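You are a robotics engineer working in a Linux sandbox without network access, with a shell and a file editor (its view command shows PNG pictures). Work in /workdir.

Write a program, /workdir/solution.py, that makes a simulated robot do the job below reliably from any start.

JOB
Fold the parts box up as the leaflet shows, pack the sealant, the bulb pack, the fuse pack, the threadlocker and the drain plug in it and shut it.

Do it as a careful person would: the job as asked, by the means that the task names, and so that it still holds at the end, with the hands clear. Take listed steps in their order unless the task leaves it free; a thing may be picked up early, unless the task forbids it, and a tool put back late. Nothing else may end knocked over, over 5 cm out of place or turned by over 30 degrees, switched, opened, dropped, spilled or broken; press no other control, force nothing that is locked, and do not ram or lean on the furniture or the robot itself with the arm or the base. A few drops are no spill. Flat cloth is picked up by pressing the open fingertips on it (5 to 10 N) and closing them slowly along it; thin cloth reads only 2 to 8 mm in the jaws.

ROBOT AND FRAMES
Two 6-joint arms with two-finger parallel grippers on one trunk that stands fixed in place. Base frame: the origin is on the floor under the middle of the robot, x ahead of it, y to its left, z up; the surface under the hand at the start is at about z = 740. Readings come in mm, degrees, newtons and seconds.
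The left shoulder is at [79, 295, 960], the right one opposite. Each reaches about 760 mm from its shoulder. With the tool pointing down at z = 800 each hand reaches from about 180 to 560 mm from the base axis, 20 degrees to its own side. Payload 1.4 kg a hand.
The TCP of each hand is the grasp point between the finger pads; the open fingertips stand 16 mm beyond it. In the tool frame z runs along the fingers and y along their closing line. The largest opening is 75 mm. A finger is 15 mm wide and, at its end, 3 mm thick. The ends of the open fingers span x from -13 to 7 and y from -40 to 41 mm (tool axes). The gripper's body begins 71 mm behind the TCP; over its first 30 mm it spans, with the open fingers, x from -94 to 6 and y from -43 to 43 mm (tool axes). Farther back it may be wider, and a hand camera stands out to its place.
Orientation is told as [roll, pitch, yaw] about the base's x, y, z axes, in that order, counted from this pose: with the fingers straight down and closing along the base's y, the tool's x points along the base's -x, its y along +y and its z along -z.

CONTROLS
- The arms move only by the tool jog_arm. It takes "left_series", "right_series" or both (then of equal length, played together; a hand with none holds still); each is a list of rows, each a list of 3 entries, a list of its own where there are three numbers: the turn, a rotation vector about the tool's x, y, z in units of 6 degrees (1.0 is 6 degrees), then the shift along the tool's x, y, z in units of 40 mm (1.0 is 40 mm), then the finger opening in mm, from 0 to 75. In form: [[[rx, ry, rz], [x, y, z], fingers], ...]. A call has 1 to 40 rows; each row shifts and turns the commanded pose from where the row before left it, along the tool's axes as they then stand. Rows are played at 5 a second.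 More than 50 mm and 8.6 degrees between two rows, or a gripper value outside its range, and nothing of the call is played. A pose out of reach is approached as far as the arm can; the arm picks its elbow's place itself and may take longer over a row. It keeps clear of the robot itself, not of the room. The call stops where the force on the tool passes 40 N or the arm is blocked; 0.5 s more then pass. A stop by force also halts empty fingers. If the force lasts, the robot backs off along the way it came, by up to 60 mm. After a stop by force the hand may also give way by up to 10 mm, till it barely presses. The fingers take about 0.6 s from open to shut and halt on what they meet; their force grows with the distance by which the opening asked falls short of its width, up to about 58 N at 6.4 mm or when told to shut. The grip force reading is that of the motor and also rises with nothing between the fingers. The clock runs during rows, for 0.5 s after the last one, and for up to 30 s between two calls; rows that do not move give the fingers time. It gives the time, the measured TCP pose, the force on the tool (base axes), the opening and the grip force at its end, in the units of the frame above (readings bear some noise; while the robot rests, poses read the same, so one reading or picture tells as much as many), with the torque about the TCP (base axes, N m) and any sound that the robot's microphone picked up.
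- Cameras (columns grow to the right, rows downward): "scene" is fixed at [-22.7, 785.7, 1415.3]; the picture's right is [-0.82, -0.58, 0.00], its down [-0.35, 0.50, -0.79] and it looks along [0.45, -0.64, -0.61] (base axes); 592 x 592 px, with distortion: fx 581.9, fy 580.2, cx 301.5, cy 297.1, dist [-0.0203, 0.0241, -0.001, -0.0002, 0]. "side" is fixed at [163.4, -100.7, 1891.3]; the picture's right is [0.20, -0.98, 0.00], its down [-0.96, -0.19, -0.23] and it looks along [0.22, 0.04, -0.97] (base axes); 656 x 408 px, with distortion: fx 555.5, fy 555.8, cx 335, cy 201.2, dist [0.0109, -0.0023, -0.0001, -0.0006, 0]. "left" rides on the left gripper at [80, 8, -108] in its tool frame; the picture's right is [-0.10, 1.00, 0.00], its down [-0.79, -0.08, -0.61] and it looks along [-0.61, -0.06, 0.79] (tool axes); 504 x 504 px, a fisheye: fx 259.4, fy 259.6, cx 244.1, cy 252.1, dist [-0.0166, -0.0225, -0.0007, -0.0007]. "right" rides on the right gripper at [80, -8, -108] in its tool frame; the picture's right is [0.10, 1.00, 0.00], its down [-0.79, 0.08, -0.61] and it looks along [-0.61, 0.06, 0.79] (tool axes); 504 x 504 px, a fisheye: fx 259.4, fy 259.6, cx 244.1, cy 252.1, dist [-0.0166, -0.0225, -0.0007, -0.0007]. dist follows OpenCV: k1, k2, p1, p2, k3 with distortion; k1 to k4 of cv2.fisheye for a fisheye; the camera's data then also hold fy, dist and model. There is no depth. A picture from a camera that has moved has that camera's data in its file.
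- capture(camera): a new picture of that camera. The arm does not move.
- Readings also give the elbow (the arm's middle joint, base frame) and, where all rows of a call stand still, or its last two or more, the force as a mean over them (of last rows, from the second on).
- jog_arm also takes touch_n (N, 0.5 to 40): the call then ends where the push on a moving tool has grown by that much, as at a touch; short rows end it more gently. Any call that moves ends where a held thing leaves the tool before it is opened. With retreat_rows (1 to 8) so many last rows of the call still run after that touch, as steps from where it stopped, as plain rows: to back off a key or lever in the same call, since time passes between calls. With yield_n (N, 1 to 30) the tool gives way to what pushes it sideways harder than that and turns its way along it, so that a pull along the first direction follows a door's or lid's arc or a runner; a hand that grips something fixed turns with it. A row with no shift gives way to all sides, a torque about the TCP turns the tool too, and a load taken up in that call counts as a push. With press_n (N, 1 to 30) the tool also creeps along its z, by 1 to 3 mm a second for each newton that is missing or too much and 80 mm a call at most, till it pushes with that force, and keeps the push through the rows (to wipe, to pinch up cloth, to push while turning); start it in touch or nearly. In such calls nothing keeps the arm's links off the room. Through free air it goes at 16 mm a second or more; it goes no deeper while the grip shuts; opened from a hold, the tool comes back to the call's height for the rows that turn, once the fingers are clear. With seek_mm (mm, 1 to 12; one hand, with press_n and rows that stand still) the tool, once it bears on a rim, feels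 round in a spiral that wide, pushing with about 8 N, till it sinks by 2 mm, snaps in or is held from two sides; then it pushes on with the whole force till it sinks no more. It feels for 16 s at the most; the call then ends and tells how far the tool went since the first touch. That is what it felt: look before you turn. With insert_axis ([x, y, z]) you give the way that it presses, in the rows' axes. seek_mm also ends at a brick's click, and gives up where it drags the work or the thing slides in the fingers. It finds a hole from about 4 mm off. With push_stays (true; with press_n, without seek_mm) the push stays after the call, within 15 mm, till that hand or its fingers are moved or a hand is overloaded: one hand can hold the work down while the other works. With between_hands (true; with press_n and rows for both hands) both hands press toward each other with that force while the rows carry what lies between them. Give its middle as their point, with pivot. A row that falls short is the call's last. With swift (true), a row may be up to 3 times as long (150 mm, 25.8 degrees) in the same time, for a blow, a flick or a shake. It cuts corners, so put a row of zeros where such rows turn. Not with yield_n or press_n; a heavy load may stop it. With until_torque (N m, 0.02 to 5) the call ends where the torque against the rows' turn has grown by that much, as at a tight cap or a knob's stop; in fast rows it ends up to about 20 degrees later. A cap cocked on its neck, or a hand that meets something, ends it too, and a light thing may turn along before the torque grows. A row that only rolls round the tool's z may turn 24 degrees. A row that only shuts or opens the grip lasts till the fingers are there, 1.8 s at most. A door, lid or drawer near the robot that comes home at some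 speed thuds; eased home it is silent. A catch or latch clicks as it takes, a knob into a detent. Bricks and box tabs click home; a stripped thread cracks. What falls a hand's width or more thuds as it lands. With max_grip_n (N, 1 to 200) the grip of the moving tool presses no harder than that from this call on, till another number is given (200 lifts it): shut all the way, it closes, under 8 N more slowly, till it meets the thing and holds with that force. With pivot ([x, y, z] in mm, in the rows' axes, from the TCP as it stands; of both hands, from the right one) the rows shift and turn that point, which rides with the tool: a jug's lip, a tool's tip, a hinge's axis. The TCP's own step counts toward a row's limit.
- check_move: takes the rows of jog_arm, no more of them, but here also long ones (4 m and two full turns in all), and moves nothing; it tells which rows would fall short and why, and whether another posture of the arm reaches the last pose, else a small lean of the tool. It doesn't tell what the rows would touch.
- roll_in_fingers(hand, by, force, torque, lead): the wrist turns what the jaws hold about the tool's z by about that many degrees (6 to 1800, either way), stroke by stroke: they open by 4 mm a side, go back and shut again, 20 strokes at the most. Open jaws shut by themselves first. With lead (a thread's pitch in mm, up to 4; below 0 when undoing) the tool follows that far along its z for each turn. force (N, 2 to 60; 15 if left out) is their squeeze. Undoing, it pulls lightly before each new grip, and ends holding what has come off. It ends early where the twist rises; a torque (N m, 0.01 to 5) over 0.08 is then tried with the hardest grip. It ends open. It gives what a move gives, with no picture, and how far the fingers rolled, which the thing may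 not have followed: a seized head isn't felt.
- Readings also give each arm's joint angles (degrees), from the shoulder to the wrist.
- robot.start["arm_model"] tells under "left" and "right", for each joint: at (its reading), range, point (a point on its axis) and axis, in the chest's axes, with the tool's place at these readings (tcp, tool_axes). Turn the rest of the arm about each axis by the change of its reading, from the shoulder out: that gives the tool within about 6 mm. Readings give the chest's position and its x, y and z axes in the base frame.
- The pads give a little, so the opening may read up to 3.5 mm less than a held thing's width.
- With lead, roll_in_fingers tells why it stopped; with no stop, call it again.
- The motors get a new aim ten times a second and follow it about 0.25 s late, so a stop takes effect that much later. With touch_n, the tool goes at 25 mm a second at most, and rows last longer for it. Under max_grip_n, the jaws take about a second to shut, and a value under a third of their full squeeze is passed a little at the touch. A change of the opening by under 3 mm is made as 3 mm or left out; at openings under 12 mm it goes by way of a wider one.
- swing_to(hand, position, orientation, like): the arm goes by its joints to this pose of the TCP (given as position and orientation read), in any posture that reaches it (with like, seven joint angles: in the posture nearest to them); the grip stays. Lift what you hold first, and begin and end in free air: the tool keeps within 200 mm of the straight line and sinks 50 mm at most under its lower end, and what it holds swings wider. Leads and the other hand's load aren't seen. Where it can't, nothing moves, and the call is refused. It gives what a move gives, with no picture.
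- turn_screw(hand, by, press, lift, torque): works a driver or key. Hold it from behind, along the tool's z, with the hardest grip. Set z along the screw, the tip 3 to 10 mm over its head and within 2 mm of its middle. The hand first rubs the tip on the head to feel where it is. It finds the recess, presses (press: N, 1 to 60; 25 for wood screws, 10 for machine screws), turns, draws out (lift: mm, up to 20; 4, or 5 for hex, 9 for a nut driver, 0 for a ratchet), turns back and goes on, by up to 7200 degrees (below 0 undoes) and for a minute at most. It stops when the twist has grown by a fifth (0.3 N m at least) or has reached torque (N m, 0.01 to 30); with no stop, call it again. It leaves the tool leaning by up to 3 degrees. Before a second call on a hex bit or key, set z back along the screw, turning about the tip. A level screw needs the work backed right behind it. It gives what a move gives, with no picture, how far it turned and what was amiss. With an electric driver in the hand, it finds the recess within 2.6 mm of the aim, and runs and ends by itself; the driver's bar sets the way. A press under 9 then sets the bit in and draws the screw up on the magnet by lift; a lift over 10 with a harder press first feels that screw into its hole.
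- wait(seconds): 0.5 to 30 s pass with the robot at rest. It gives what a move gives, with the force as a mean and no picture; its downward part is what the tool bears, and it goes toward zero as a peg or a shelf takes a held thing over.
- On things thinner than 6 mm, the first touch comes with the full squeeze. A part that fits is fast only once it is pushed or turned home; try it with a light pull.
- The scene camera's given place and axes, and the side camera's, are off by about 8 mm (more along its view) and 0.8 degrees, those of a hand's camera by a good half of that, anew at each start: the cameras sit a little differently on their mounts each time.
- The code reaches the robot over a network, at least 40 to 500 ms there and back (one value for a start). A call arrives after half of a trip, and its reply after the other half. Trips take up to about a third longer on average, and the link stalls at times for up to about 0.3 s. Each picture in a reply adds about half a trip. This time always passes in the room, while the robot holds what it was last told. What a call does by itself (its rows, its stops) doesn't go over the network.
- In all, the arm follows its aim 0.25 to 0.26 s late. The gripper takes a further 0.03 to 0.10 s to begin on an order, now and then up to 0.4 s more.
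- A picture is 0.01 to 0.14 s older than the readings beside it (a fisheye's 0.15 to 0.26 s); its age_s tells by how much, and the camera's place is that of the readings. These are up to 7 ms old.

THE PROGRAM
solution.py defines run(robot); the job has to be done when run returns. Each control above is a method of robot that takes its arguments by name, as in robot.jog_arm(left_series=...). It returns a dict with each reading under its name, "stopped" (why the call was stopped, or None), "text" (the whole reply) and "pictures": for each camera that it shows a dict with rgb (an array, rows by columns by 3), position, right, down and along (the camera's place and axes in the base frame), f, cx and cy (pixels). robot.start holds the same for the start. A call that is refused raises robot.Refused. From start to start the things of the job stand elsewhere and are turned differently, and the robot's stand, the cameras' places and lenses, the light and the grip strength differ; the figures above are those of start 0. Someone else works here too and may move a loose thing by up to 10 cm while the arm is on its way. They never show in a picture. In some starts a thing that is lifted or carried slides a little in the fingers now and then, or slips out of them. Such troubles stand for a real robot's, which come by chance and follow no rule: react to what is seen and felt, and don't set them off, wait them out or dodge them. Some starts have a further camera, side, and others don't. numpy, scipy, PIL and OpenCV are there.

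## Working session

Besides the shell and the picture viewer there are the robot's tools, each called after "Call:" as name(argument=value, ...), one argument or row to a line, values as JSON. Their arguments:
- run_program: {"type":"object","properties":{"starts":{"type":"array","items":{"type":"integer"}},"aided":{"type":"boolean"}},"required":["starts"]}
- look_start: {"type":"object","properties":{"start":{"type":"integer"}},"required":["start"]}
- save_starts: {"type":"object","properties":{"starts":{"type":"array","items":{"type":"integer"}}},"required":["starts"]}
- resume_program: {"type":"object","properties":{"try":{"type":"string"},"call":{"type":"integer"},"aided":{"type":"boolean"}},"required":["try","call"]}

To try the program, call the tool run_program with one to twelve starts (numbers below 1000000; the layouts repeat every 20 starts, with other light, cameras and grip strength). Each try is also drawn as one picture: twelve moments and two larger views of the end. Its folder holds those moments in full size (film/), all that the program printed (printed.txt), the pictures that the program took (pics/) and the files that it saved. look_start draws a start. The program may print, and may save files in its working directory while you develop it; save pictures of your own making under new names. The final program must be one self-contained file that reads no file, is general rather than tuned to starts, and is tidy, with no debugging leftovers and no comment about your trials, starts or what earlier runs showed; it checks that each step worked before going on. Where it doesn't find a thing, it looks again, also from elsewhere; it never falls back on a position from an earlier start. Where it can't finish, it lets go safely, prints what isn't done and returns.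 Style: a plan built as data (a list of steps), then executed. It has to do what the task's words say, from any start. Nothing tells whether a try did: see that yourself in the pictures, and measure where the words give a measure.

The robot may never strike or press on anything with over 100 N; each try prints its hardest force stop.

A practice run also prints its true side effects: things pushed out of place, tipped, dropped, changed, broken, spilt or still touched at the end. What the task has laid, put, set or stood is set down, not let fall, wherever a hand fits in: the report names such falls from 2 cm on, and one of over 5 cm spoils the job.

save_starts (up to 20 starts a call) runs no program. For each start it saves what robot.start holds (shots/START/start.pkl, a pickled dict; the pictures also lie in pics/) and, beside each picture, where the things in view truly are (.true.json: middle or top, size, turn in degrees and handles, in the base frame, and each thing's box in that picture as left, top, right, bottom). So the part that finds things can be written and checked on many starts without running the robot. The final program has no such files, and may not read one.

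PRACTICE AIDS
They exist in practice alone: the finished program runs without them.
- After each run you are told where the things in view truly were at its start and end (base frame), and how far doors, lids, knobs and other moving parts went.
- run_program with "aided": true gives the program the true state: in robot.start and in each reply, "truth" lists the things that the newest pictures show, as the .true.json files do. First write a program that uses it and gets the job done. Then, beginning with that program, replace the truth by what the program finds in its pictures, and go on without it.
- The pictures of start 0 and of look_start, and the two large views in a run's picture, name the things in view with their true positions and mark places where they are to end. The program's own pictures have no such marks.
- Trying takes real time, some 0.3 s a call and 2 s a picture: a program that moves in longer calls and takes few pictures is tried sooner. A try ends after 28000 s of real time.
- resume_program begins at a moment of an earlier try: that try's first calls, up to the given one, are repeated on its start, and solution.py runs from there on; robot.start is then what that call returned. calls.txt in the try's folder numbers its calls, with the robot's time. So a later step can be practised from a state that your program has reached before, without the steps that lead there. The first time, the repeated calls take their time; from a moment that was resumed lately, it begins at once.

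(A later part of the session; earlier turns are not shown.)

```bash
cd /workdir/dev; cat > /tmp/e1.py <<'EOF'
from ed import *
sub('p2','''HINGED = [name for name in PANELS if name not in ("floor", "wall top")]''','''HINGED = [name for name in PANELS if name != "wall top"]''')
sub('p2','''takes a share of it.
    """
    top = np.interp(angles["inner wall"], (20, 155, 180), (0, 95, 88))
    angles = angles | {"wall top": top, "inner wall": angles["inner wall"] - top}
    frames = {"floor": np.eye(4)}
''','''takes a share of it.
    The angles of the floor and the back wall both count from the table, on which their crease lies.
    """
    top = np.interp(angles["inner wall"], (20, 155, 180), (0, 95, 88))
    angles = angles | {"wall top": top, "inner wall": angles["inner wall"] - top,
                       "back wall": angles["back wall"] + angles["floor"]}
    frames = {"floor": about(PANELS["back wall"].hinge, -X, angles["floor"])}
''')
sub('p2','''abs(self.angles[name]) > 5 and not (self.locked and name in LOCKED)]
''','''abs(self.angles[name]) > 1 and not (self.locked and name in LOCKED)]

    def rock_onto(self, name):
        """Notes that the floor or the back wall now lies flat on the table, which lifts the other one."""
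        bend = self.angles["floor"] + self.angles["back wall"]
        self.angles = self.angles | {"floor": bend, "back wall": bend} | {name: 0.0}
''')
cut('p6','    def raise_hand','    # ---- bringing the blank','')
sub('p6','''        self.bench.move(arm, at_height(2), at_height(2, 22), step=4)
''','''        self.bench.move(arm, at_height(2), at_height(2, 22), step=4)
        self.box.rock_onto("back wall" if y > PANELS["back wall"].hinge[1] else "floor")

    def free_card(self, arm, height=70):
        """Takes off the force, then lifts the fingertips straight up to that height."""
        rise = TABLE + height - apply(arm.aim, fingertip())[2]
        self.box.rock_onto("floor")
        self.bench.move(arm, Way(arm.aim), Way(shifted(arm.aim, Z * max(0, rise))), step=20)
''')
sub('p8','Folder.raise_hand','Folder.free_card')
cut('p6','    def lift_lid','    def pushing_lid','''    def holding_flap(self, wall, lid, flap, opening=0, drawn=0, force=0):
        point = self.on_lid("flap", 24 + drawn, CARD / 2, wall, lid, flap)
        pose = hand_pose(point, 0, np.interp(wall + flap, (45, 60), (30, 35)))
        return self.way(about(point, X, wall + lid + flap - 90) @ pose, opening, (0, 0, -force))

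    def take_flap(self, arm):
        """Grips the flap; if it lies low, one finger scoops it up first. Gives the angles that it is then held at."""
        def scoop(y, z):
            point, at = vec(0, y, max(5, z)), fingertip(1, 32) + 6 * X
            return self.way(about(point, X, -45) @ hand_pose(point, 0, 30, 0, at), 32, at=at)

        wall, lid, flap = (self.box.angles[name] for name in ("back wall", "lid", "flap"))
        if wall + lid + flap < 45:
            _, y, z = self.on_lid("flap", PANELS["flap"].length, 0, wall, lid, flap)
            wall, flap = wall + 3, 42 - wall - lid
            self.bench.approach(arm, lambda: scoop(y + 15, z + 26))
            self.bench.move(arm, scoop(y + 15, z), step=15)
            self.bench.move(arm, scoop(y + 15, z - 10), scoop(y - 12, z - 10), scoop(*self.on_lid("flap", 22, 0, wall, lid, flap)[1:]),
                            self.holding_flap(wall, lid, flap, 13), step=5)
        else:
            self.bench.approach(arm, lambda: self.holding_flap(wall, lid, flap, 30, 50))
            self.bench.move(arm, self.holding_flap(wall, lid, flap, 30), step=12)
        self.bench.move(arm, self.holding_flap(wall, lid, flap), still=4, max_grip_n=25)
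        return wall, lid, flap

    def lead_flap(self, arm, *stages, **options):
        """Leads the gripped flap through stages, each with the angles of back wall, lid and flap."""
        path = [angles for a, b in zip(stages, stages[1:]) for angles in np.linspace(a, b, int(abs(a[0] - b[0]) / 6) + 3)[1:]]
        self.bench.move(arm, *(self.holding_flap(*angles) for angles in path), step=16, **options)
        if arm.width < 1:
            raise Trouble("the flap is not in the fingers")

    def release_flap(self, arm, *angles):
        self.bench.move(arm, self.holding_flap(*angles, 34), self.holding_flap(*angles, 34, 55), step=15, max_grip_n=200, still=2)

    def swing_back(self, arm):
        """Folds the back wall up against the ears by the lid, and lays both out again, as they don't stand alone."""
        low, upright = (25, 0, 25), (90, 16, 4)
        self.lead_flap(arm, self.take_flap(arm), low, upright, still=2)
        self.lead_flap(arm, upright, low, (0, 0, 45))
        self.bench.move(arm, self.holding_flap(0, 0, 45, force=3), still=15)
        self.release_flap(arm, 4, 0, 42)

    def lift_lid(self, arm):
        """Lifts the lid and the back wall so far that they stay off the table."""
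        taken = self.take_flap(arm)
        high, low = (55, 0, min(83, taken[2])), (18, 0, taken[2])
        self.lead_flap(arm, taken, high, still=10)
        self.lead_flap(arm, high, low)
        self.release_flap(arm, *low)

''')
sub('p8','''    wing("near", opening=66),
''','''    Fold("fold up the back wall", Folder.swing_back, "back", {}, GRIPPING_FRONT,
         [{"back wall": (0, 60), "lid": 0, "flap": (5, 50)}], {"back wall": (-5, 12)}, "near", "lift the flap"),
    wing("near", opening=66),
''')
sub('p8','''    Fold("fold up the back wall", Folder.raise_back''','''    Fold("raise the lid", Folder.raise_back''')
sub('p8','''{"back wall": 7}''','''{"back wall": 9}''')
sub('p8','''`least` has the angles that its creases
# must then have kept, `span` names where the box is to lie, and `needs` an earlier step that it builds on.
Fold = namedtuple("Fold", "title action hand how hold states least span needs"''','''`kept` has the least angles of its creases
# then, or their bounds, `span` names where the box is to lie, and `needs` an earlier step that it builds on.
Fold = namedtuple("Fold", "title action hand how hold states kept span needs"''')
sub('p8','''        return all(self.bench.box.angles[name] >= least for name, least in step.least.items())
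''','''        bounds = {name: angles if np.ndim(angles) else (angles, 360) for name, angles in step.kept.items()}
        return all(least <= self.bench.box.angles[name] <= most for name, (least, most) in bounds.items())
''')
sub('p8','''        """Tries a step once and tells whether it is done."""
''','''        """Tries a step once and tells whether it is done. One that is cut short counts if the box shows the change."""
        shows = isinstance(step, Fold) and not self.holds(step)
''')
sub('p8','''self.has_kept(step, [False])
''','''self.has_kept(step, [False]) and shows
''')
sub('/workdir/dev/dry2.py',"'lift_lid':","'swing_back':{'back wall':5},'lift_lid':")
sub('/workdir/dev/dj.py',"        job.hold=getattr","        if job.bench.box: job.bench.box.angles.setdefault('floor',0.0)\n        job.hold=getattr")
sub('/workdir/dev/lib.py',"    w=got.pop('wall top',None)\n","    tilt=[t.get('tilt',0) for t in truth if t['name']=='parts box']\n    if tilt and tilt[0]>1:\n        got['floor']=tilt[0]\n        if 'back wall' in got: got['back wall']-=tilt[0]\n    w=got.pop('wall top',None)\n")
EOF
PYTHONPATH=. python /tmp/e1.py; (python dry2.py 17 18 9 | grep -v "tight\|carry" & python dry2.py 0 1 2 | grep -v "tight\|carry"; wait); ./use.sh dev ",resume=('099_start64',315)"
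```

```text
== 17 station [333, -38]
  CHEST break_crease 1517 2
  CHEST break_crease 1517 2
  TROUBLE 18 fold up the back wall the flap is not in the fingers [('swing_back', 1744), ('lead_flap', 1736)]
  TROUBLE 27 lift the lid the flap is not in the fingers [('lift_lid', 1753), ('lead_flap', 1736)]
  robot 1145 cpu 23
== 18 station [370, 38]
  TROUBLE 18 fold up the back wall the flap is not in the fingers [('swing_back', 1744), ('lead_flap', 1736)]
  draw fuse [667, -386] [527, -383]
  draw thre [652, 362] [513, 373]
  TROUBLE 27 lift the lid the flap is not in the fingers [('lift_lid', 1753), ('lead_flap', 1736)]
  robot 1074 cpu 25
  CHEST go_over 1957 6
  CHEST lower 1971 6
== 9 station [345, -37]
  TROUBLE 18 fold up the back wall the flap is not in the fingers [('swing_back', 1744), ('lead_flap', 1736)]
  TROUBLE 27 lift the lid the flap is not in the fingers [('lift_lid', 1753), ('lead_flap', 1736)]
  robot 1102 cpu 21
== 0 station [372, -33]
  TROUBLE 18 fold up the back wall the flap is not in the fingers [('swing_back', 1744), ('lead_flap', 1736)]
  draw thre [590, 493] [590, 493]
  draw thre [590, 493] [473, 415]
  TROUBLE 27 lift the lid the flap is not in the fingers [('lift_lid', 1753), ('lead_flap', 1736)]
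  robot 1126 cpu 29
== 1 station [375, -37]
  TROUBLE 18 fold up the back wall the flap is not in the fingers [('swing_back', 1744), ('lead_flap', 1736)]
  TROUBLE 27 lift the lid the flap is not in the fingers [('lift_lid', 1753), ('lead_flap', 1736)]
  robot 1117 cpu 23
== 2 station [370, -36]
  TROUBLE 18 fold up the back wall the flap is not in the fingers [('swing_back', 1744), ('lead_flap', 1736)]
  TROUBLE 27 lift the lid the flap is not in the fingers [('lift_lid', 1753), ('lead_flap', 1736)]
  robot 1064 cpu 21
3 solution.py
```

```bash
cd /workdir/dev; sed -i "s/h+'_grip_width':s.g\[h\]/h+'_grip_width':max(2.3,s.g[h])/" lib.py; (python dry2.py 17 18 9 | grep -v "carry" | grep "==\|flap\|swing\|TROU" & python dry2.py 0 1 2 | grep "==\|flap\|swing\|TROU"; wait); grep -n "def checked" -A22 lib.py
```

```text
== 17 station [333, -38]
  tight left lead_flap 1734 {'arm': (-25, '')}
  tight left lead_flap 1734 {'arm': (-3, '')}
== 18 station [370, 38]
  tight right lead_flap 1734 {'arm': (-22, '')}
  tight right lead_flap 1734 {'arm': (0, '')}
== 9 station [345, -37]
  tight left lead_flap 1734 {'arm': (-22, '')}
  tight left lead_flap 1734 {'arm': (0, '')}
== 0 station [372, -33]
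  tight left lead_flap 1734 {'arm': (-22, '')}
  tight left lead_flap 1734 {'arm': (1, '')}
== 1 station [375, -37]
  tight left lead_flap 1734 {'arm': (-22, '')}
  tight left lead_flap 1734 {'arm': (0, '')}
== 2 station [370, -36]
  tight left lead_flap 1734 {'arm': (-22, '')}
  tight left lead_flap 1734 {'arm': (0, '')}
55:def checked(bench):
56-    """offline: wanted poses stand for the true ones; prints tight places"""
57-    H=bench.hands;mv=H.move;import traceback
58-    def move(paths,*a,**k):
59-        for arm,ways in paths.items():
60-            o=H.other(arm);ob=arm_balls(o.side,joints_for(o.side,o.aim)[0],o.opening);A=arm.aim;g=arm.opening;worst={}
61-            for w in ways:
62-                g=g if w.opening is None else w.opening
63-                for T in between(A,w.pose,steps_between(A,w.pose,20,8),w.at):
64-                    q,m=joints_for(arm.side,T);b=arm_balls(arm.side,q,g);body=b[FINGER_BALL_COUNT:]
65-                    for key,v,lim in (('arm',gap_to_balls(b,ob),18),('plate',arm.room_at_chest(q,g),4),('table',(body[:,2]-body[:,3]).min()-740,12),('box',bench.box.gap(body[:20]),6),('stand',bench.gap_to_fixtures(b),8),('joint',m,4)):
66-                        if v<lim and v<worst.get(key,(99,))[0]: worst[key]=(round(v),q.round().astype(int).tolist() if key=='joint' else '')
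67-                A=w.pose
68-            if worst:
69-                fr=[f for f in traceback.extract_stack() if f.name not in('move','travel','<module>','f','track','approach')][-1]
70-                print('  tight',arm.name,fr.name,fr.lineno,worst)
71-        oc=Arm.off_chest;D=[0]
72-        def off(s,t,o): r=oc(s,t,o);D.append(r[0,3]-t[0,3]);return r
73-        Arm.off_chest=off
74-        try: mv(paths,*a,**k)
75-        finally: Arm.off_chest=oc
76-        if max(D)>1: fr=[f for f in traceback.extract_stack() if f.name not in('move','travel','<module>','f','track','approach')][-1];print('  CHEST',fr.name,fr.lineno,round(max(D)))
77-        for arm in H.arms.values(): arm.read=joints_for(arm.side,arm.aim)[0]-arm.offsets
```

Call:
resume_program(
  try="099_start64",
  call=315,
  aided=true,
)

```text
start 64: the program ran to its end; ended at 988 s after 139 calls; force stops 0; side effects: none; picture: runs/101_start64/film.png
truly, at the start (base frame, mm): parts box middle [482.0, 3.0, 741.0], turned -2.0 degrees; sealant middle [426.0, -310.0, 751.0], turned -28.0 degrees; parts box inside top [482.0, 5.0, 743.0], turned -2.0 degrees; bulb pack middle [319.0, -212.0, 751.0], turned -124.0 degrees; fuse pack middle [498.0, -396.0, 749.0], turned 148.0 degrees; threadlocker middle [237.0, 324.0, 750.0], turned -104.0 degrees; drain plug middle [349.0, 532.0, 751.0], turned -120.0 degrees; parts box left back ear middle [358.0, 115.0, 741.0], turned to 0.0 degrees (shut 90.0, open 0.0); parts box left lid wing middle [372.0, 222.0, 741.0], turned to 0.0 degrees (shut 90.0, open 0.0); parts box back wall middle [486.0, 111.0, 741.0], turned to -0.0 degrees (shut 90.0, open 0.0); parts box lid middle [489.0, 214.0, 741.0], turned to 0.0 degrees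 (shut 90.0, open 0.0); parts box left side middle [354.0, 7.0, 741.0], turned to 0.0 degrees (shut 90.0, open 0.0); parts box left front ear middle [351.0, -100.0, 741.0], turned to -0.0 degrees (shut 90.0, open 0.0); parts box lid flap middle [492.0, 313.0, 741.0], turned to 0.0 degrees (shut 90.0, open 0.0); parts box inner wall middle [477.0, -164.0, 741.0], turned to -0.0 degrees (shut 90.0, open 0.0); parts box wall top middle [478.0, -135.0, 741.0], turned to -0.0 degrees (shut 90.0, open 0.0)
truly, at the end (base frame, mm): parts box middle [375.0, -23.0, 784.0], turned -1.0 degrees; sealant middle [427.0, -444.0, 751.0], turned -25.0 degrees; parts box inside top [375.0, -21.0, 784.0], turned -1.0 degrees; bulb pack middle [323.0, -384.0, 751.0], turned -180.0 degrees; fuse pack middle [498.0, -396.0, 749.0], turned 148.0 degrees; threadlocker middle [305.0, 429.0, 750.0], turned -180.0 degrees; drain plug middle [349.0, 532.0, 751.0], turned -120.0 degrees; parts box lid flap middle [382.0, 274.0, 748.0], turned to 17.1 degrees (shut 90.0, open 0.0); parts box left lid wing middle [263.0, 182.0, 748.0], turned to 16.8 degrees (shut 90.0, open 0.0); parts box lid middle [380.0, 176.0, 742.0], turned to -1.4 degrees (shut 90.0, open 0.0); parts box front wall middle [374.0, -79.0, 849.0], turned to 89.5 degrees (shut 90.0, open 0.0); parts box inner wall middle [374.0, -73.0, 846.0], turned to 93.0 degrees (shut 90.0, open 0.0); parts box wall top middle [374.0, -62.0, 870.0], turned to 86.2 degrees (shut 90.0, open 0.0); parts box right lid wing middle [496.0, 177.0, 748.0], turned to 17.9 degrees (shut 90.0, open 0.0); parts box left back ear middle [305.0, 60.0, 765.0], turned to 87.4 degrees (shut 90.0, open 0.0); parts box back wall middle [377.0, 73.0,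 742.0], turned to 32.5 degrees (shut 90.0, open 0.0)
truly, parts that move: parts box left back ear turns from 90 (shut) to 0 (open) degrees: 0 at the start, 0 to 88 on the way, 87.4 at the end; parts box left lid wing turns from 90 (shut) to 0 (open) degrees: 0 at the start, 0 to 16.8 on the way, 16.8 at the end; parts box back wall turns from 90 (shut) to 0 (open) degrees: -0 at the start, -0.1 to 32.7 on the way, 32.5 at the end; parts box lid turns from 90 (shut) to 0 (open) degrees: 0 at the start, -1.9 to 9.8 on the way, -1.4 at the end; parts box left side turns from 90 (shut) to 0 (open) degrees: 0 at the start, 0 to 90 on the way, 90 at the end; parts box left front ear turns from 90 (shut) to 0 (open) degrees: -0 at the start, -0 to 89.7 on the way, 89.6 at the end; parts box lid flap turns from 90 (shut) to 0 (open) degrees: 0 at the start, 0 to 39.3 on the way, 17.1 at the end; parts box inner wall turns from 90 (shut) to 0 (open) degrees: -0 at the start, -0 to 93.5 on the way, 93 at the end
fails [18, 18, 18, 18, 18, 5, 5] left fold up the back wall t 988
```

```bash
cd /workdir/dev; cut -c1-260 ../runs/101_start64/notes.txt | head -40; python lg.py 101_start64 323 336
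```

```text
[18] @315 t0 fold up the back wall [375, -32] 0
  ! While trying to fold up the back wall: a move was cut short: row 34 (row 34: the arm would meet the other arm; short by 11.0 mm and 2.0 degrees).
  ! The left hand is not free yet: a move was cut short: row 4 (row 4: the arm would meet the other arm; short by 5.0 mm and 0.0 degrees).
  ! After trying to fold up the back wall: a move was cut short: row 1 (row 1: the arm would meet the other arm; short by 4.0 mm and 1.0 degrees).
  FAILED
[18] @339 t778 fold up the back wall [373, -36] -1
  ! While trying to fold up the back wall: it is not known how the box stands.
  ! The right hand is not free yet: a move was cut short: row 3 (row 3: the arm would meet the other arm; short by 9.0 mm and 0.0 degrees).
  #347 ok 190/0.96 BW26 flap16(17)~5
  FAILED
[18] @347 t788 fold up the back wall [375, -38] -1
  #355 ok 105/0.84 e [-6, 7]
  ! While trying to fold up the back wall: a move was cut short: row 26 (row 26: the arm would meet the other arm; short by 9.0 mm and 2.0 degrees).
  ! The left hand is not free yet: a move was cut short: row 4 (row 4: the arm would meet the other arm; short by 10.0 mm and 0.0 degrees).
  ! The right hand is not free yet: a move was cut short: row 3 (row 3: the arm would meet the other arm; short by 13.0 mm and 0.0 degrees).
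  #372 ok 176/0.96 BW30 flap14~6
  FAILED
[18] @372 t833 fold up the back wall [375, -38] -1
  #380 ok 118/0.82 e [-7, 9]
  ! While trying to fold up the back wall: a move was cut short: row 27 (row 27: the arm would meet the other arm; short by 8.0 mm and 1.0 degrees).
  ! The left hand is not free yet: a move was cut short: row 3 (row 3: the arm would meet the other arm; short by 4.0 mm and 0.0 degrees).
  ! The right hand is not free yet: a move was cut short: row 2 (row 2: the arm would meet the other arm; short by 9.0 mm and 0.0 degrees).
  #396 ok 167/0.93 BW30 flap15(17)~5
  FAILED
[18] @396 t875 fold up the back wall [375, -36] -2
  #404 ok 121/0.83 e [-6, 8]
  ! While trying to fold up the back wall: a move was cut short: row 27 (row 27: the arm would meet the other arm; short by 6.0 mm and 1.0 degrees).
  ! The left hand is not free yet: a move was cut short: row 4 (row 4: the arm would meet the other arm; short by 10.0 mm and 0.0 degrees).
  ! The right hand is not free yet: a move was cut short: row 2 (row 2: the arm would meet the other arm; short by 3.0 mm and 0.0 degrees).
  #420 ok 177/0.93 BW31 flap14(17)~5
  FAILED
[5] @420 t917 lift the flap [375, -37] -2
  #423 NO 13/0.08 e [6, -13]
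  #425 NO 53/0.36 e [-10, -30]
  #427 NO 78/0.38 e [-5, -23]
  #429 NO 82/0.40 e [-1, -8]
  #431 NO 60/0.31 e [-4, -10]
  #431 NO 19/0.11 e [15, -42]
  #431 NO 46/0.25 e [7, -42]
  #431 NO 22/0.14 e [13, -44]
323 approach:1331 l 21 [  1.2 349.4  38.6] [  1.7 326.7  61.7] miss [-4, 1, -4] F [0, 0, 1] w 32.4 0.1   
324 cap l true [376, -37] -1 est [373.2 -36.4 736.3] {'IW': 180, 'FW': 90, 'flap': 18, 'NFE': 90, 'FS': 91, 'NS': 90, 'FBE': 86}
325 take_flap:1722 l 2 [  1.  349.   13.3] [  1.2 326.2  36.3] miss [-4, 0, -3] F [-1, -1, 2] w 32.4 0.1   
326 take_flap:1723 l 18 [ -2.9 312.4  19.2] [ -2.7 303.2  28.2] miss [-3, 3, -6] F [-2, -3, 2] w 12.9 0.0   
327 take_flap:1728 l 5 [ -3.6 305.4  25.5] [ -3.6 303.8  27.2] miss [-4, -1, -3] F [2, 0, 1] w 2.3 23.7   
328 lead_flap:1734 l 36 [  2.   54.9 232.7] [  2.1  52.7 232. ] miss [2, 23, 7] F [-3, 9, -1] w 2.3 23.2  ['row 34 (row 34: the arm would meet the other arm; short by 11.0 mm and 2.0 degrees)'] 
331 back_off:1188 l 3 [  2.4  63.2 235. ] [  2.7  49.6 230.2] miss [0, 1, 0] F [0, -1, 1] w 14.4 0.3   
332 back_off:1192 l 5 [-13.8  56.5 262.6] [-13.3  42.9 257.9] miss [13, 8, -11] F [0, 6, -3] w 14.4 0.1  ['row 4 (row 4: the arm would meet the other arm; short by 5.0 mm and 0.0 degrees)'] 
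335 ungrip_front:1482 r 3 [ 29.6 -63.2  25.5] [ 29.7 -95.1  25.4] miss [0, -1, -3] F [4, 1, 0] w 31.9 0.0   
336 ungrip_front:1483 r 7 [ 29.8 -66.9  85.3] [ 29.6 -98.8  85.3] miss [0, -5, -5] F [0, -1, -2] w 31.9 0.1   
```

```bash
cd /workdir/dev; cat > /tmp/e2.py <<'EOF'
from ed import *
sub('p6','(90, 16, 4)','(90, 10, -12)')
cut('p6','    def gripping_front','    def ungrip_front','''    def gripping_front(self, z, opening, force=0):
        return self.way(panel_frames(self.box.angles)["floor"] @ hand_pose((30, -78, z), 0, 10), opening, (0, 0, -force))

    def grip_front(self, arm):
        """Grips the front wall and holds it down, so that the box can neither slide nor tip."""
        self.bench.approach(arm, lambda: self.gripping_front(90, 32))
        self.bench.move(arm, self.gripping_front(28, 32), step=12)
        self.bench.move(arm, self.gripping_front(28, 0), still=4, max_grip_n=35)
        self.box.rock_onto("floor")
        self.bench.move(arm, self.gripping_front(28, 0), self.gripping_front(28, 0, 10))

''')
sub('p8','''    Fold("fold up the back wall", Folder.swing_back, "back", {}, GRIPPING_FRONT,
         [{"back wall": (0, 60), "lid": 0, "flap": (5, 50)}], {"back wall": (-5, 12)}, "near", "lift the flap"),
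''','''    Fold("fold up the back wall", Folder.swing_back, "back", {}, GRIPPING_FRONT, LAID_OUT,
         {"back wall": (-5, 12), "floor": (-5, 12)}, "near"),
''')
sub('p8','''SHUT = [''','''LAID_OUT = [{down: 0, up: (0, 55), "lid": 0, "flap": (5, 50)} for down, up in itertools.permutations(["floor", "back wall"])]
SHUT = [''')
EOF
PYTHONPATH=. python /tmp/e2.py; (python dry2.py 17 18 | grep -v "carry" | grep "==\|flap\|swing\|TROU" & python dry2.py 0 9 | grep "==\|flap\|swing\|TROU"; wait)
```

```text
== 17 station [333, -38]
== 18 station [370, 38]
== 0 station [372, -33]
== 9 station [345, -37]
```

Call:
resume_program(
  try="099_start64",
  call=315,
  aided=true,
)

```text
start 64: the program ran to its end; ended at 1214 s after 252 calls; force stops 0; side effects: none; picture: runs/102_start64/film.png
truly, at the start (base frame, mm): parts box middle [482.0, 3.0, 741.0], turned -2.0 degrees; sealant middle [426.0, -310.0, 751.0], turned -28.0 degrees; parts box inside top [482.0, 5.0, 743.0], turned -2.0 degrees; bulb pack middle [319.0, -212.0, 751.0], turned -124.0 degrees; fuse pack middle [498.0, -396.0, 749.0], turned 148.0 degrees; threadlocker middle [237.0, 324.0, 750.0], turned -104.0 degrees; drain plug middle [349.0, 532.0, 751.0], turned -120.0 degrees; parts box left back ear middle [358.0, 115.0, 741.0], turned to 0.0 degrees (shut 90.0, open 0.0); parts box left lid wing middle [372.0, 222.0, 741.0], turned to 0.0 degrees (shut 90.0, open 0.0); parts box back wall middle [486.0, 111.0, 741.0], turned to -0.0 degrees (shut 90.0, open 0.0); parts box lid middle [489.0, 214.0, 741.0], turned to 0.0 degrees (shut 90.0, open 0.0); parts box left side middle [354.0, 7.0, 741.0], turned to 0.0 degrees (shut 90.0, open 0.0); parts box left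 front ear middle [351.0, -100.0, 741.0], turned to -0.0 degrees (shut 90.0, open 0.0); parts box lid flap middle [492.0, 313.0, 741.0], turned to 0.0 degrees (shut 90.0, open 0.0); parts box inner wall middle [477.0, -164.0, 741.0], turned to -0.0 degrees (shut 90.0, open 0.0); parts box wall top middle [478.0, -135.0, 741.0], turned to -0.0 degrees (shut 90.0, open 0.0)
truly, at the end (base frame, mm): parts box middle [378.0, -35.0, 741.0], turned -2.0 degrees; sealant middle [366.0, 20.0, 754.0], turned -2.0 degrees; parts box inside top [378.0, -33.0, 743.0], turned -2.0 degrees; bulb pack middle [381.0, -55.0, 754.0], turned -91.0 degrees; fuse pack middle [328.0, -54.0, 752.0], turned 179.0 degrees; parts box wall top middle [375.0, -113.0, 795.0], turned to 87.7 degrees (shut 90.0, open 0.0); parts box front wall middle [375.0, -117.0, 768.0], turned to 89.5 degrees (shut 90.0, open 0.0); parts box left front ear middle [303.0, -111.0, 768.0], turned to 89.6 degrees (shut 90.0, open 0.0); parts box inner wall middle [376.0, -110.0, 769.0], turned to 91.5 degrees (shut 90.0, open 0.0); parts box lid flap middle [376.0, -105.0, 773.0], turned to 87.5 degrees (shut 90.0, open 0.0); parts box left back ear middle [308.0, 46.0, 768.0], turned to 89.5 degrees (shut 90.0, open 0.0); parts box back wall middle [380.0, 48.0, 768.0], turned to 87.6 degrees (shut 90.0, open 0.0); parts box lid middle [378.0, -28.0, 795.0], turned to 92.2 degrees (shut 90.0, open 0.0); parts box left lid wing middle [283.0, -29.0, 774.0], turned to 95.2 degrees (shut 90.0, open 0.0); parts box left side middle [276.0, -32.0, 768.0], turned to 90.0 degrees (shut 90.0, open 0.0); parts box right back ear middle [452.0, 41.0, 768.0], turned to 89.5 degrees (shut 90.0, open 0.0)
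truly, parts that move: parts box left back ear turns from 90 (shut) to 0 (open) degrees: 0 at the start, 0 to 89.5 on the way, 89.5 at the end; parts box left lid wing turns from 90 (shut) to 0 (open) degrees: 0 at the start, 0 to 172 on the way, 95.2 at the end; parts box back wall turns from 90 (shut) to 0 (open) degrees: -0 at the start, -0.1 to 87.6 on the way, 87.6 at the end; parts box lid turns from 90 (shut) to 0 (open) degrees: 0 at the start, -1 to 92.2 on the way, 92.2 at the end; parts box left side turns from 90 (shut) to 0 (open) degrees: 0 at the start, 0 to 90 on the way, 90 at the end; parts box left front ear turns from 90 (shut) to 0 (open) degrees: -0 at the start, -0 to 89.6 on the way, 89.6 at the end; parts box lid flap turns from 90 (shut) to 0 (open) degrees: 0 at the start, -6.7 to 116.5 on the way, 87.5 at the end; parts box inner wall turns from 90 (shut) to 0 (open) degrees: -0 at the start, -0 to 91.9 on the way, 91.5 at the end
fails [] left [] t 1214
```

```bash
cd /workdir/dev; cut -c1-200 ../runs/102_start64/notes.txt | grep -v "seal \|bulb \|fuse \|thre \|drai "; python lg.py 102_start64 327 333 | cut -c1-200
```

```text
[18] @315 t0 fold up the back wall [375, -32] 0
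     scores [46, 32]
  #332 ok 83/0.65 e [-3, 0] floor0 BW5 flap20(19)
[19] @332 t778 fold up the near wing [374, -35] -2
  #341 ok 99/0.91 e [-4, -4]
  #356 ok 127/0.87 e [-3, -3] NWi98(97)
[20] @356 t823 fold up the far wing [374, -38] -2
  #372 ok 109/0.97 e [-2, -1] FWi99(99)
[21] @372 t849 fold up the flap [375, -36] -2
  #392 ok 136/0.86 flap63(65)
[22] @392 t883 pack the sealant [376, -37] -1
[25] @457 t989 pack the threadlocker [378, -36] -1
  #469 ok 108/0.92 e [-1, -4]
  #478 ok 124/0.95 e [0, -4]
[26] @479 t1027 pack the drain plug [377, -39] -2
  #490 ok 110/0.87 e [-1, -5]
  #499 ok 116/0.85 e [-1, -5]
[27] @500 t1065 lift the lid [376, -40] -2
  #515 ok 88/0.73 e [-5, 6] BW12
[28] @515 t1102 raise the lid [372, -30] -2
  #521 ok 122/0.83 e [1, 6] BW38
[29] @521 t1123 tuck the lid in [378, -30] -1
     scores [92, 44]
  #555 ok 162/0.88 e [1, -4] BW88 lid89(89)
[30] @555 t1179 press the lid home [379, -39] -2
  #559 ok 147/0.89 e [2, -4]
     scores [93, 53]
  #564 ok 173/0.88 e [2, -3] BW88 lid91(92)
327 take_flap:1729 l 5 [ -3.6 305.5  26.3] [ -3.6 303.9  27.9] miss [-4, -1, -2] F [1, 0, 1] w 2.3 23.8   
328 lead_flap:1735 l 36 [  1.4  65.6 230.8] [  1.4  63.3 230.9] miss [1, 9, 1] F [-2, 5, 0] w 2.3 24.2   
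329 lead_flap:1735 l 30 [  3.9 307.9  20.2] [  3.9 306.3  21.8] miss [4, 2, 3] F [-3, -1, 3] w 2.3 24.8   
330 swing_back:1747 l 16 [ -0.4 308.1  14. ] [ -0.4 306.5  15.6] miss [0, 2, -4] F [1, 0, 2] w 2.3 24.4   
331 release_flap:1740 l 7 [ -1.8 357.4  58.1] [ -1.7 332.6  82.1] miss [-2, 2, -3] F [1, -1, -2] w 34.5 0.0   
332 cap l true [377, -35] -1 est [374.4 -35.2 739.8] {'IW': 180, 'FW': 90, 'flap': 19, 'NFE': 90, 'FS': 91, 'NS': 90, 'FBE': 89}
333 ungrip_front:1483 r 3 [ 31.8 -62.9  26.2] [ 31.7 -94.8  26. ] miss [2, -1, -2] F [-1, 0, -2] w 31.9 0.0   
```

View /workdir/runs/102_start64/film.png

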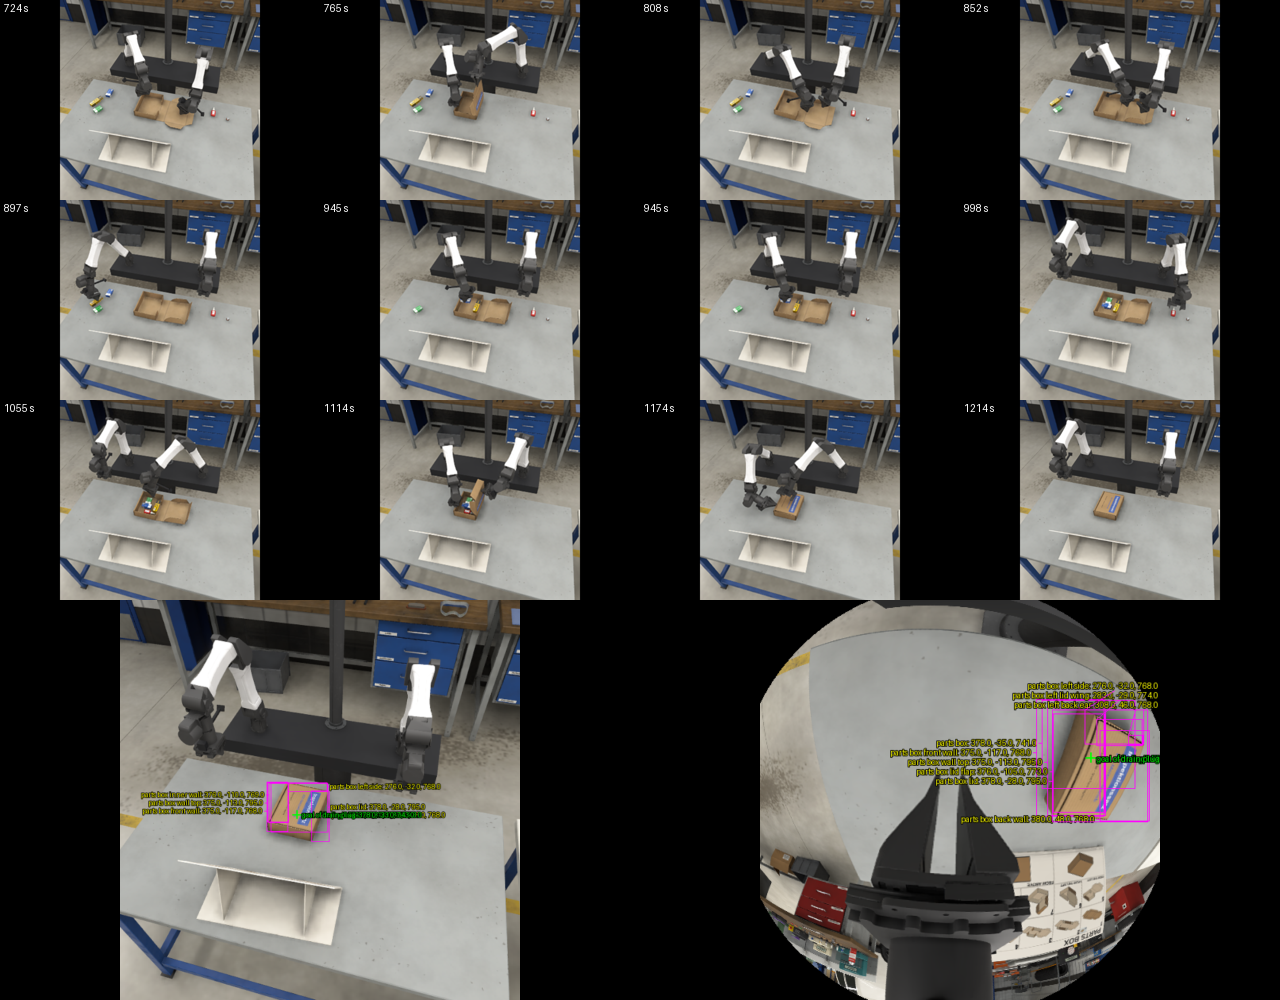

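```bash
cd /workdir/dev; python -c "
from ed import *
sub('p6','(55, 0, min(83, taken[2]))','(58, 0, min(80, taken[2]))')"; ./use.sh dev ",resume=('101_start64',396),stop=20,finish=False"
```

```text
3 solution.py
```

Call:
resume_program(
  try="101_start64",
  call=396,
  aided=true,
)

```text
start 64: the program ran to its end; ended at 961 s after 40 calls; force stops 0; side effects: kit box lid is still touched; picture: runs/103_start64/film.png
truly, at the start (base frame, mm): parts box middle [482.0, 3.0, 741.0], turned -2.0 degrees; sealant middle [426.0, -310.0, 751.0], turned -28.0 degrees; parts box inside top [482.0, 5.0, 743.0], turned -2.0 degrees; bulb pack middle [319.0, -212.0, 751.0], turned -124.0 degrees; fuse pack middle [498.0, -396.0, 749.0], turned 148.0 degrees; threadlocker middle [237.0, 324.0, 750.0], turned -104.0 degrees; drain plug middle [349.0, 532.0, 751.0], turned -120.0 degrees; parts box left back ear middle [358.0, 115.0, 741.0], turned to 0.0 degrees (shut 90.0, open 0.0); parts box left lid wing middle [372.0, 222.0, 741.0], turned to 0.0 degrees (shut 90.0, open 0.0); parts box back wall middle [486.0, 111.0, 741.0], turned to -0.0 degrees (shut 90.0, open 0.0); parts box lid middle [489.0, 214.0, 741.0], turned to 0.0 degrees (shut 90.0, open 0.0); parts box left side middle [354.0, 7.0, 741.0], turned to 0.0 degrees (shut 90.0, open 0.0); parts box left front ear middle [351.0, -100.0, 741.0], turned to -0.0 degrees (shut 90.0, open 0.0); parts box lid flap middle [492.0, 313.0, 741.0], turned to 0.0 degrees (shut 90.0, open 0.0); parts box inner wall middle [477.0, -164.0, 741.0], turned to -0.0 degrees (shut 90.0, open 0.0); parts box wall top middle [478.0, -135.0, 741.0], turned to -0.0 degrees (shut 90.0, open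 0.0)
truly, at the end (base frame, mm): parts box middle [376.0, -34.0, 749.0], turned -3.0 degrees; sealant middle [427.0, -444.0, 751.0], turned -25.0 degrees; parts box inside top [376.0, -32.0, 750.0], turned -3.0 degrees; bulb pack middle [323.0, -384.0, 751.0], turned -180.0 degrees; fuse pack middle [498.0, -396.0, 749.0], turned 148.0 degrees; threadlocker middle [305.0, 429.0, 750.0], turned -180.0 degrees; drain plug middle [349.0, 532.0, 751.0], turned -120.0 degrees; parts box back wall middle [381.0, 74.0, 741.0], turned to 5.3 degrees (shut 90.0, open 0.0); parts box lid middle [385.0, 177.0, 741.0], turned to 0.0 degrees (shut 90.0, open 0.0); parts box left lid wing middle [291.0, 184.0, 762.0], turned to 97.0 degrees (shut 90.0, open 0.0); parts box left back ear middle [308.0, 51.0, 768.0], turned to 87.9 degrees (shut 90.0, open 0.0); parts box right back ear middle [452.0, 44.0, 768.0], turned to 88.7 degrees (shut 90.0, open 0.0); parts box lid flap middle [390.0, 274.0, 749.0], turned to 19.4 degrees (shut 90.0, open 0.0); parts box right lid wing middle [502.0, 175.0, 748.0], turned to 17.9 degrees (shut 90.0, open 0.0); parts box left side middle [275.0, -27.0, 776.0], turned to 90.0 degrees (shut 90.0, open 0.0); parts box right side middle [477.0, -36.0, 776.0], turned to 90.6 degrees (shut 90.0, open 0.0)
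truly, parts that move: parts box left back ear turns from 90 (shut) to 0 (open) degrees: 0 at the start, 0 to 88 on the way, 87.9 at the end; parts box left lid wing turns from 90 (shut) to 0 (open) degrees: 0 at the start, 0 to 172 on the way, 97 at the end; parts box back wall turns from 90 (shut) to 0 (open) degrees: -0 at the start, -0.1 to 88.5 on the way, 5.3 at the end; parts box lid turns from 90 (shut) to 0 (open) degrees: 0 at the start, -1.9 to 9.8 on the way, 0 at the end; parts box left side turns from 90 (shut) to 0 (open) degrees: 0 at the start, 0 to 90 on the way, 90 at the end; parts box left front ear turns from 90 (shut) to 0 (open) degrees: -0 at the start, -0 to 89.6 on the way, 89.6 at the end; parts box lid flap turns from 90 (shut) to 0 (open) degrees: 0 at the start, -6.6 to 42.3 on the way, 19.4 at the end; parts box inner wall turns from 90 (shut) to 0 (open) degrees: -0 at the start, -0 to 93.6 on the way, 93.1 at the end
fails [] left [] t 961
```

```bash
cd /workdir/dev; cut -c1-200 ../runs/103_start64/notes.txt
```

```text
[18] @396 t0 fold up the back wall [375, -36] -2
  #404 ok 123/0.83 e [-5, 8]
     scores [54, 35]
  #412 ok 84/0.66 e [-3, 3] floor0 BW4 flap22(19)
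[19] @412 t915 fold up the near wing [373, -32] -3
  #417 ok 134/0.95 e [2, 5]
  #422 ok 102/0.91 e [-2, -5]
  #436 ok 127/0.93 e [-2, -4] NWi97(97)
```

```bash
cd /workdir; cat > solution.py <<'EOF'
import sys; sys.path.insert(0,'/workdir/dev')
from dj import *
def plan(job):
    for a in (job.folder.back,job.folder.front): job.bench.go_to(a,*PARKED)
    return job.work(PLAN[18:19])
def run(robot): dev_run(robot,resume=('101_start64',420),plan=plan,finish=False)
EOF
```

```text
(no output)
```

Call:
resume_program(
  try="101_start64",
  call=420,
  aided=true,
)

```text
start 64: the program ran to its end; ended at 962 s after 17 calls; force stops 0; side effects: kit box front is still touched; kit box inner is still touched; picture: runs/104_start64/film.png
truly, at the start (base frame, mm): parts box middle [482.0, 3.0, 741.0], turned -2.0 degrees; sealant middle [426.0, -310.0, 751.0], turned -28.0 degrees; parts box inside top [482.0, 5.0, 743.0], turned -2.0 degrees; bulb pack middle [319.0, -212.0, 751.0], turned -124.0 degrees; fuse pack middle [498.0, -396.0, 749.0], turned 148.0 degrees; threadlocker middle [237.0, 324.0, 750.0], turned -104.0 degrees; drain plug middle [349.0, 532.0, 751.0], turned -120.0 degrees; parts box left back ear middle [358.0, 115.0, 741.0], turned to 0.0 degrees (shut 90.0, open 0.0); parts box left lid wing middle [372.0, 222.0, 741.0], turned to 0.0 degrees (shut 90.0, open 0.0); parts box back wall middle [486.0, 111.0, 741.0], turned to -0.0 degrees (shut 90.0, open 0.0); parts box lid middle [489.0, 214.0, 741.0], turned to 0.0 degrees (shut 90.0, open 0.0); parts box left side middle [354.0, 7.0, 741.0], turned to 0.0 degrees (shut 90.0, open 0.0); parts box left front ear middle [351.0, -100.0, 741.0], turned to -0.0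 degrees (shut 90.0, open 0.0); parts box lid flap middle [492.0, 313.0, 741.0], turned to 0.0 degrees (shut 90.0, open 0.0); parts box inner wall middle [477.0, -164.0, 741.0], turned to -0.0 degrees (shut 90.0, open 0.0); parts box wall top middle [478.0, -135.0, 741.0], turned to -0.0 degrees (shut 90.0, open 0.0)
truly, at the end (base frame, mm): parts box middle [376.0, -36.0, 741.0], turned -2.0 degrees; sealant middle [427.0, -444.0, 751.0], turned -25.0 degrees; parts box inside top [376.0, -35.0, 743.0], turned -2.0 degrees; bulb pack middle [323.0, -384.0, 751.0], turned -180.0 degrees; fuse pack middle [498.0, -396.0, 749.0], turned 148.0 degrees; threadlocker middle [305.0, 429.0, 750.0], turned -180.0 degrees; drain plug middle [349.0, 532.0, 751.0], turned -120.0 degrees; parts box wall top middle [373.0, -115.0, 795.0], turned to 86.1 degrees (shut 90.0, open 0.0); parts box inner wall middle [373.0, -112.0, 769.0], turned to 94.4 degrees (shut 90.0, open 0.0); parts box front wall middle [373.0, -118.0, 768.0], turned to 89.7 degrees (shut 90.0, open 0.0); parts box lid flap middle [387.0, 271.0, 764.0], turned to 19.0 degrees (shut 90.0, open 0.0); parts box right side middle [477.0, -40.0, 768.0], turned to 90.6 degrees (shut 90.0, open 0.0); parts box left side middle [275.0, -33.0, 768.0], turned to 90.0 degrees (shut 90.0, open 0.0); parts box right back ear middle [451.0, 40.0, 768.0], turned to 88.8 degrees (shut 90.0, open 0.0); parts box lid middle [384.0, 174.0, 751.0], turned to -0.3 degrees (shut 90.0, open 0.0); parts box left back ear middle [307.0, 45.0, 768.0], turned to 88.0 degrees (shut 90.0, open 0.0)
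truly, parts that move: parts box left back ear turns from 90 (shut) to 0 (open) degrees: 0 at the start, 0 to 88 on the way, 88 at the end; parts box left lid wing turns from 90 (shut) to 0 (open) degrees: 0 at the start, 0 to 16.8 on the way, 16.8 at the end; parts box back wall turns from 90 (shut) to 0 (open) degrees: -0 at the start, -0 to 33 on the way, 33 at the end; parts box lid turns from 90 (shut) to 0 (open) degrees: 0 at the start, -1.9 to 7.7 on the way, -0.3 at the end; parts box left side turns from 90 (shut) to 0 (open) degrees: 0 at the start, 0 to 90 on the way, 90 at the end; parts box left front ear turns from 90 (shut) to 0 (open) degrees: -0 at the start, -0 to 89.6 on the way, 89.6 at the end; parts box lid flap turns from 90 (shut) to 0 (open) degrees: 0 at the start, -5.8 to 42 on the way, 19 at the end; parts box inner wall turns from 90 (shut) to 0 (open) degrees: -0 at the start, -0 to 94.4 on the way, 94.4 at the end
fails [] left [] t 962
```

```bash
cd /workdir/dev; cut -c1-200 ../runs/104_start64/notes.txt
```

```text
[18] @422 t924 fold up the back wall [375, -37] -2
  #429 ok 120/0.85 e [-8, 9]
     scores [52, 37]
  #437 ok 85/0.67 e [-2, 1] floor0 BW3 flap21(19)
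```

```bash
cd /workdir/dev; python lg.py 104_start64 421 429 | cut -c1-220; python -c "
from lg import *
L=load2('104_start64');k=L[424][1];print(k['ok'],k['after'].angles)"
```

```text
421 go_to:1181 l 13 [-57.1 373.2 199. ] [-56.6 358.8 199. ] miss [-1, 1, -1] F [6, 0, 1] w 14.4 0.1   
422 go_to:1181 r 14 [ -36.7 -288.3  200.5] [ -36.2 -302.2  200.5] miss [-1, -1, 0] F [-1, 0, -2] w 13.9 0.0   
423 approach:1331 r 12 [ 29.4 -62.   90.5] [ 29.6 -93.9  90.4] miss [-1, 0, 0] F [-3, -3, 0] w 31.9 0.0   
424 cap r true [375, -37] -1 est [373.4 -37.3 740.1] {'IW': 179, 'FW': 90, 'NFE': 90, 'FS': 91, 'flap': 17, 'NS': 90, 'FBE': 89, 'NBE': 88}
425 grip_front:1477 r 6 [ 27.8 -62.3  27.8] [ 27.9 -94.2  27.9] miss [-2, 0, 0] F [0, 1, 2] w 31.9 0.1   
426 grip_front:1478 r 5 [ 28.2 -73.7  26.3] [ 28.2 -82.5  26.3] miss [-2, 0, -2] F [0, 0, 1] w 8.8 32.0   
427 grip_front:1480 r 3 [ 28.1 -74.5  25.3] [ 28.2 -83.3  25.3] miss [-2, -1, -3] F [2, 1, 9] w 8.8 31.9   
428 approach:1331 l 16 [ -0.9 317.9 155.7] [ -0.7 295.9 176.6] miss [-1, 0, 0] F [3, 1, 0] w 30.4 0.1   
429 cap l true [375, -38] -1 est [366.9 -28.5 739.8] {'IW': 180, 'FW': 90, 'flap': 17, 'NFE': 90, 'FS': 91, 'NS': 90, 'FBE': 89}
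True {'front wall': np.float64(90.0), 'inner wall': np.float64(180.0), 'back wall': np.float64(32.626958106983565), 'lid': np.float64(0.0), 'flap': np.float64(13.87627614619318), 'far side': np.float64(90.0), 'far front ear': np.float64(90.0), 'far back ear': np.float64(88.45661466482596), 'far wing': np.float64(16.823007972513796), 'near side': np.float64(90.0), 'near front ear': np.float64(90.0), 'near back ear': np.float64(85.34420103244496), 'near wing': np.float64(16.86178248721567), 'floor': 0.0}
```

```bash
cd /workdir/dev; head -24 ../src/p1_geometry.py; cat > /tmp/e3.py <<'EOF'
from ed import *
cut('p6','    def gripping_front','    def ungrip_front','''    def gripping_front(self, z, opening, force=0):
        return self.way(hand_pose((30, -78, z), 0, 10), opening, (0, 0, -force))

    def grip_front(self, arm):
        """Grips the front wall, so that the box can neither slide nor tip."""
        self.bench.approach(arm, lambda: self.gripping_front(90, 32))
        self.bench.move(arm, self.gripping_front(28, 32), step=12)
        self.bench.move(arm, self.gripping_front(28, 0), still=4, max_grip_n=35)
        self.bench.move(arm, self.gripping_front(28, 0, 10))

''')
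cut('p8','LAID_OUT = ','SHUT = ','')
sub('p8','''GRIPPING_FRONT, LAID_OUT,
         {"back wall": (-5, 12), "floor": (-5, 12)}, "near"),''','''GRIPPING_FRONT,
         [{"back wall": (0, 55), "lid": 0, "flap": (5, 50)}], {"back wall": (-5, 12)}, "near"),''')
p='/workdir/src/p1_geometry.py';s=open(p).read()
open(p,'w').write('''"""Folds the parts box up, packs the five things in it and shuts it.

The job is the list PLAN at the end of this file. The hands' cameras find the flat blank, the leaflet's stand and
the things; the blank also tells where the soft arms truly are. One hand holds the box while the other one folds.
After each step a model of the box is fitted to a picture, and the step is tried again if its creases have not kept
their angles. Lengths are in mm, angles in degrees and forces in newtons.
"""
'''+s)
EOF
PYTHONPATH=. python /tmp/e3.py; ./use.sh dev
```

```text
import itertools
import math
import re
from collections import namedtuple
from contextlib import suppress
from functools import partial

import cv2
import numpy as np
from scipy import ndimage
from scipy.optimize import least_squares
from scipy.spatial.transform import Rotation

# ---------------------------------------------------------------- geometry (mm, degrees, newtons)

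X, Y, Z = np.eye(3)
MIRROR = np.diag([1.0, -1.0, 1.0, 1.0])
FINGERS_DOWN = np.diag([-1.0, 1.0, -1.0])
TABLE = 740.0


class Trouble(Exception):
    """A step could not be done as it was meant."""

3 solution.py
```

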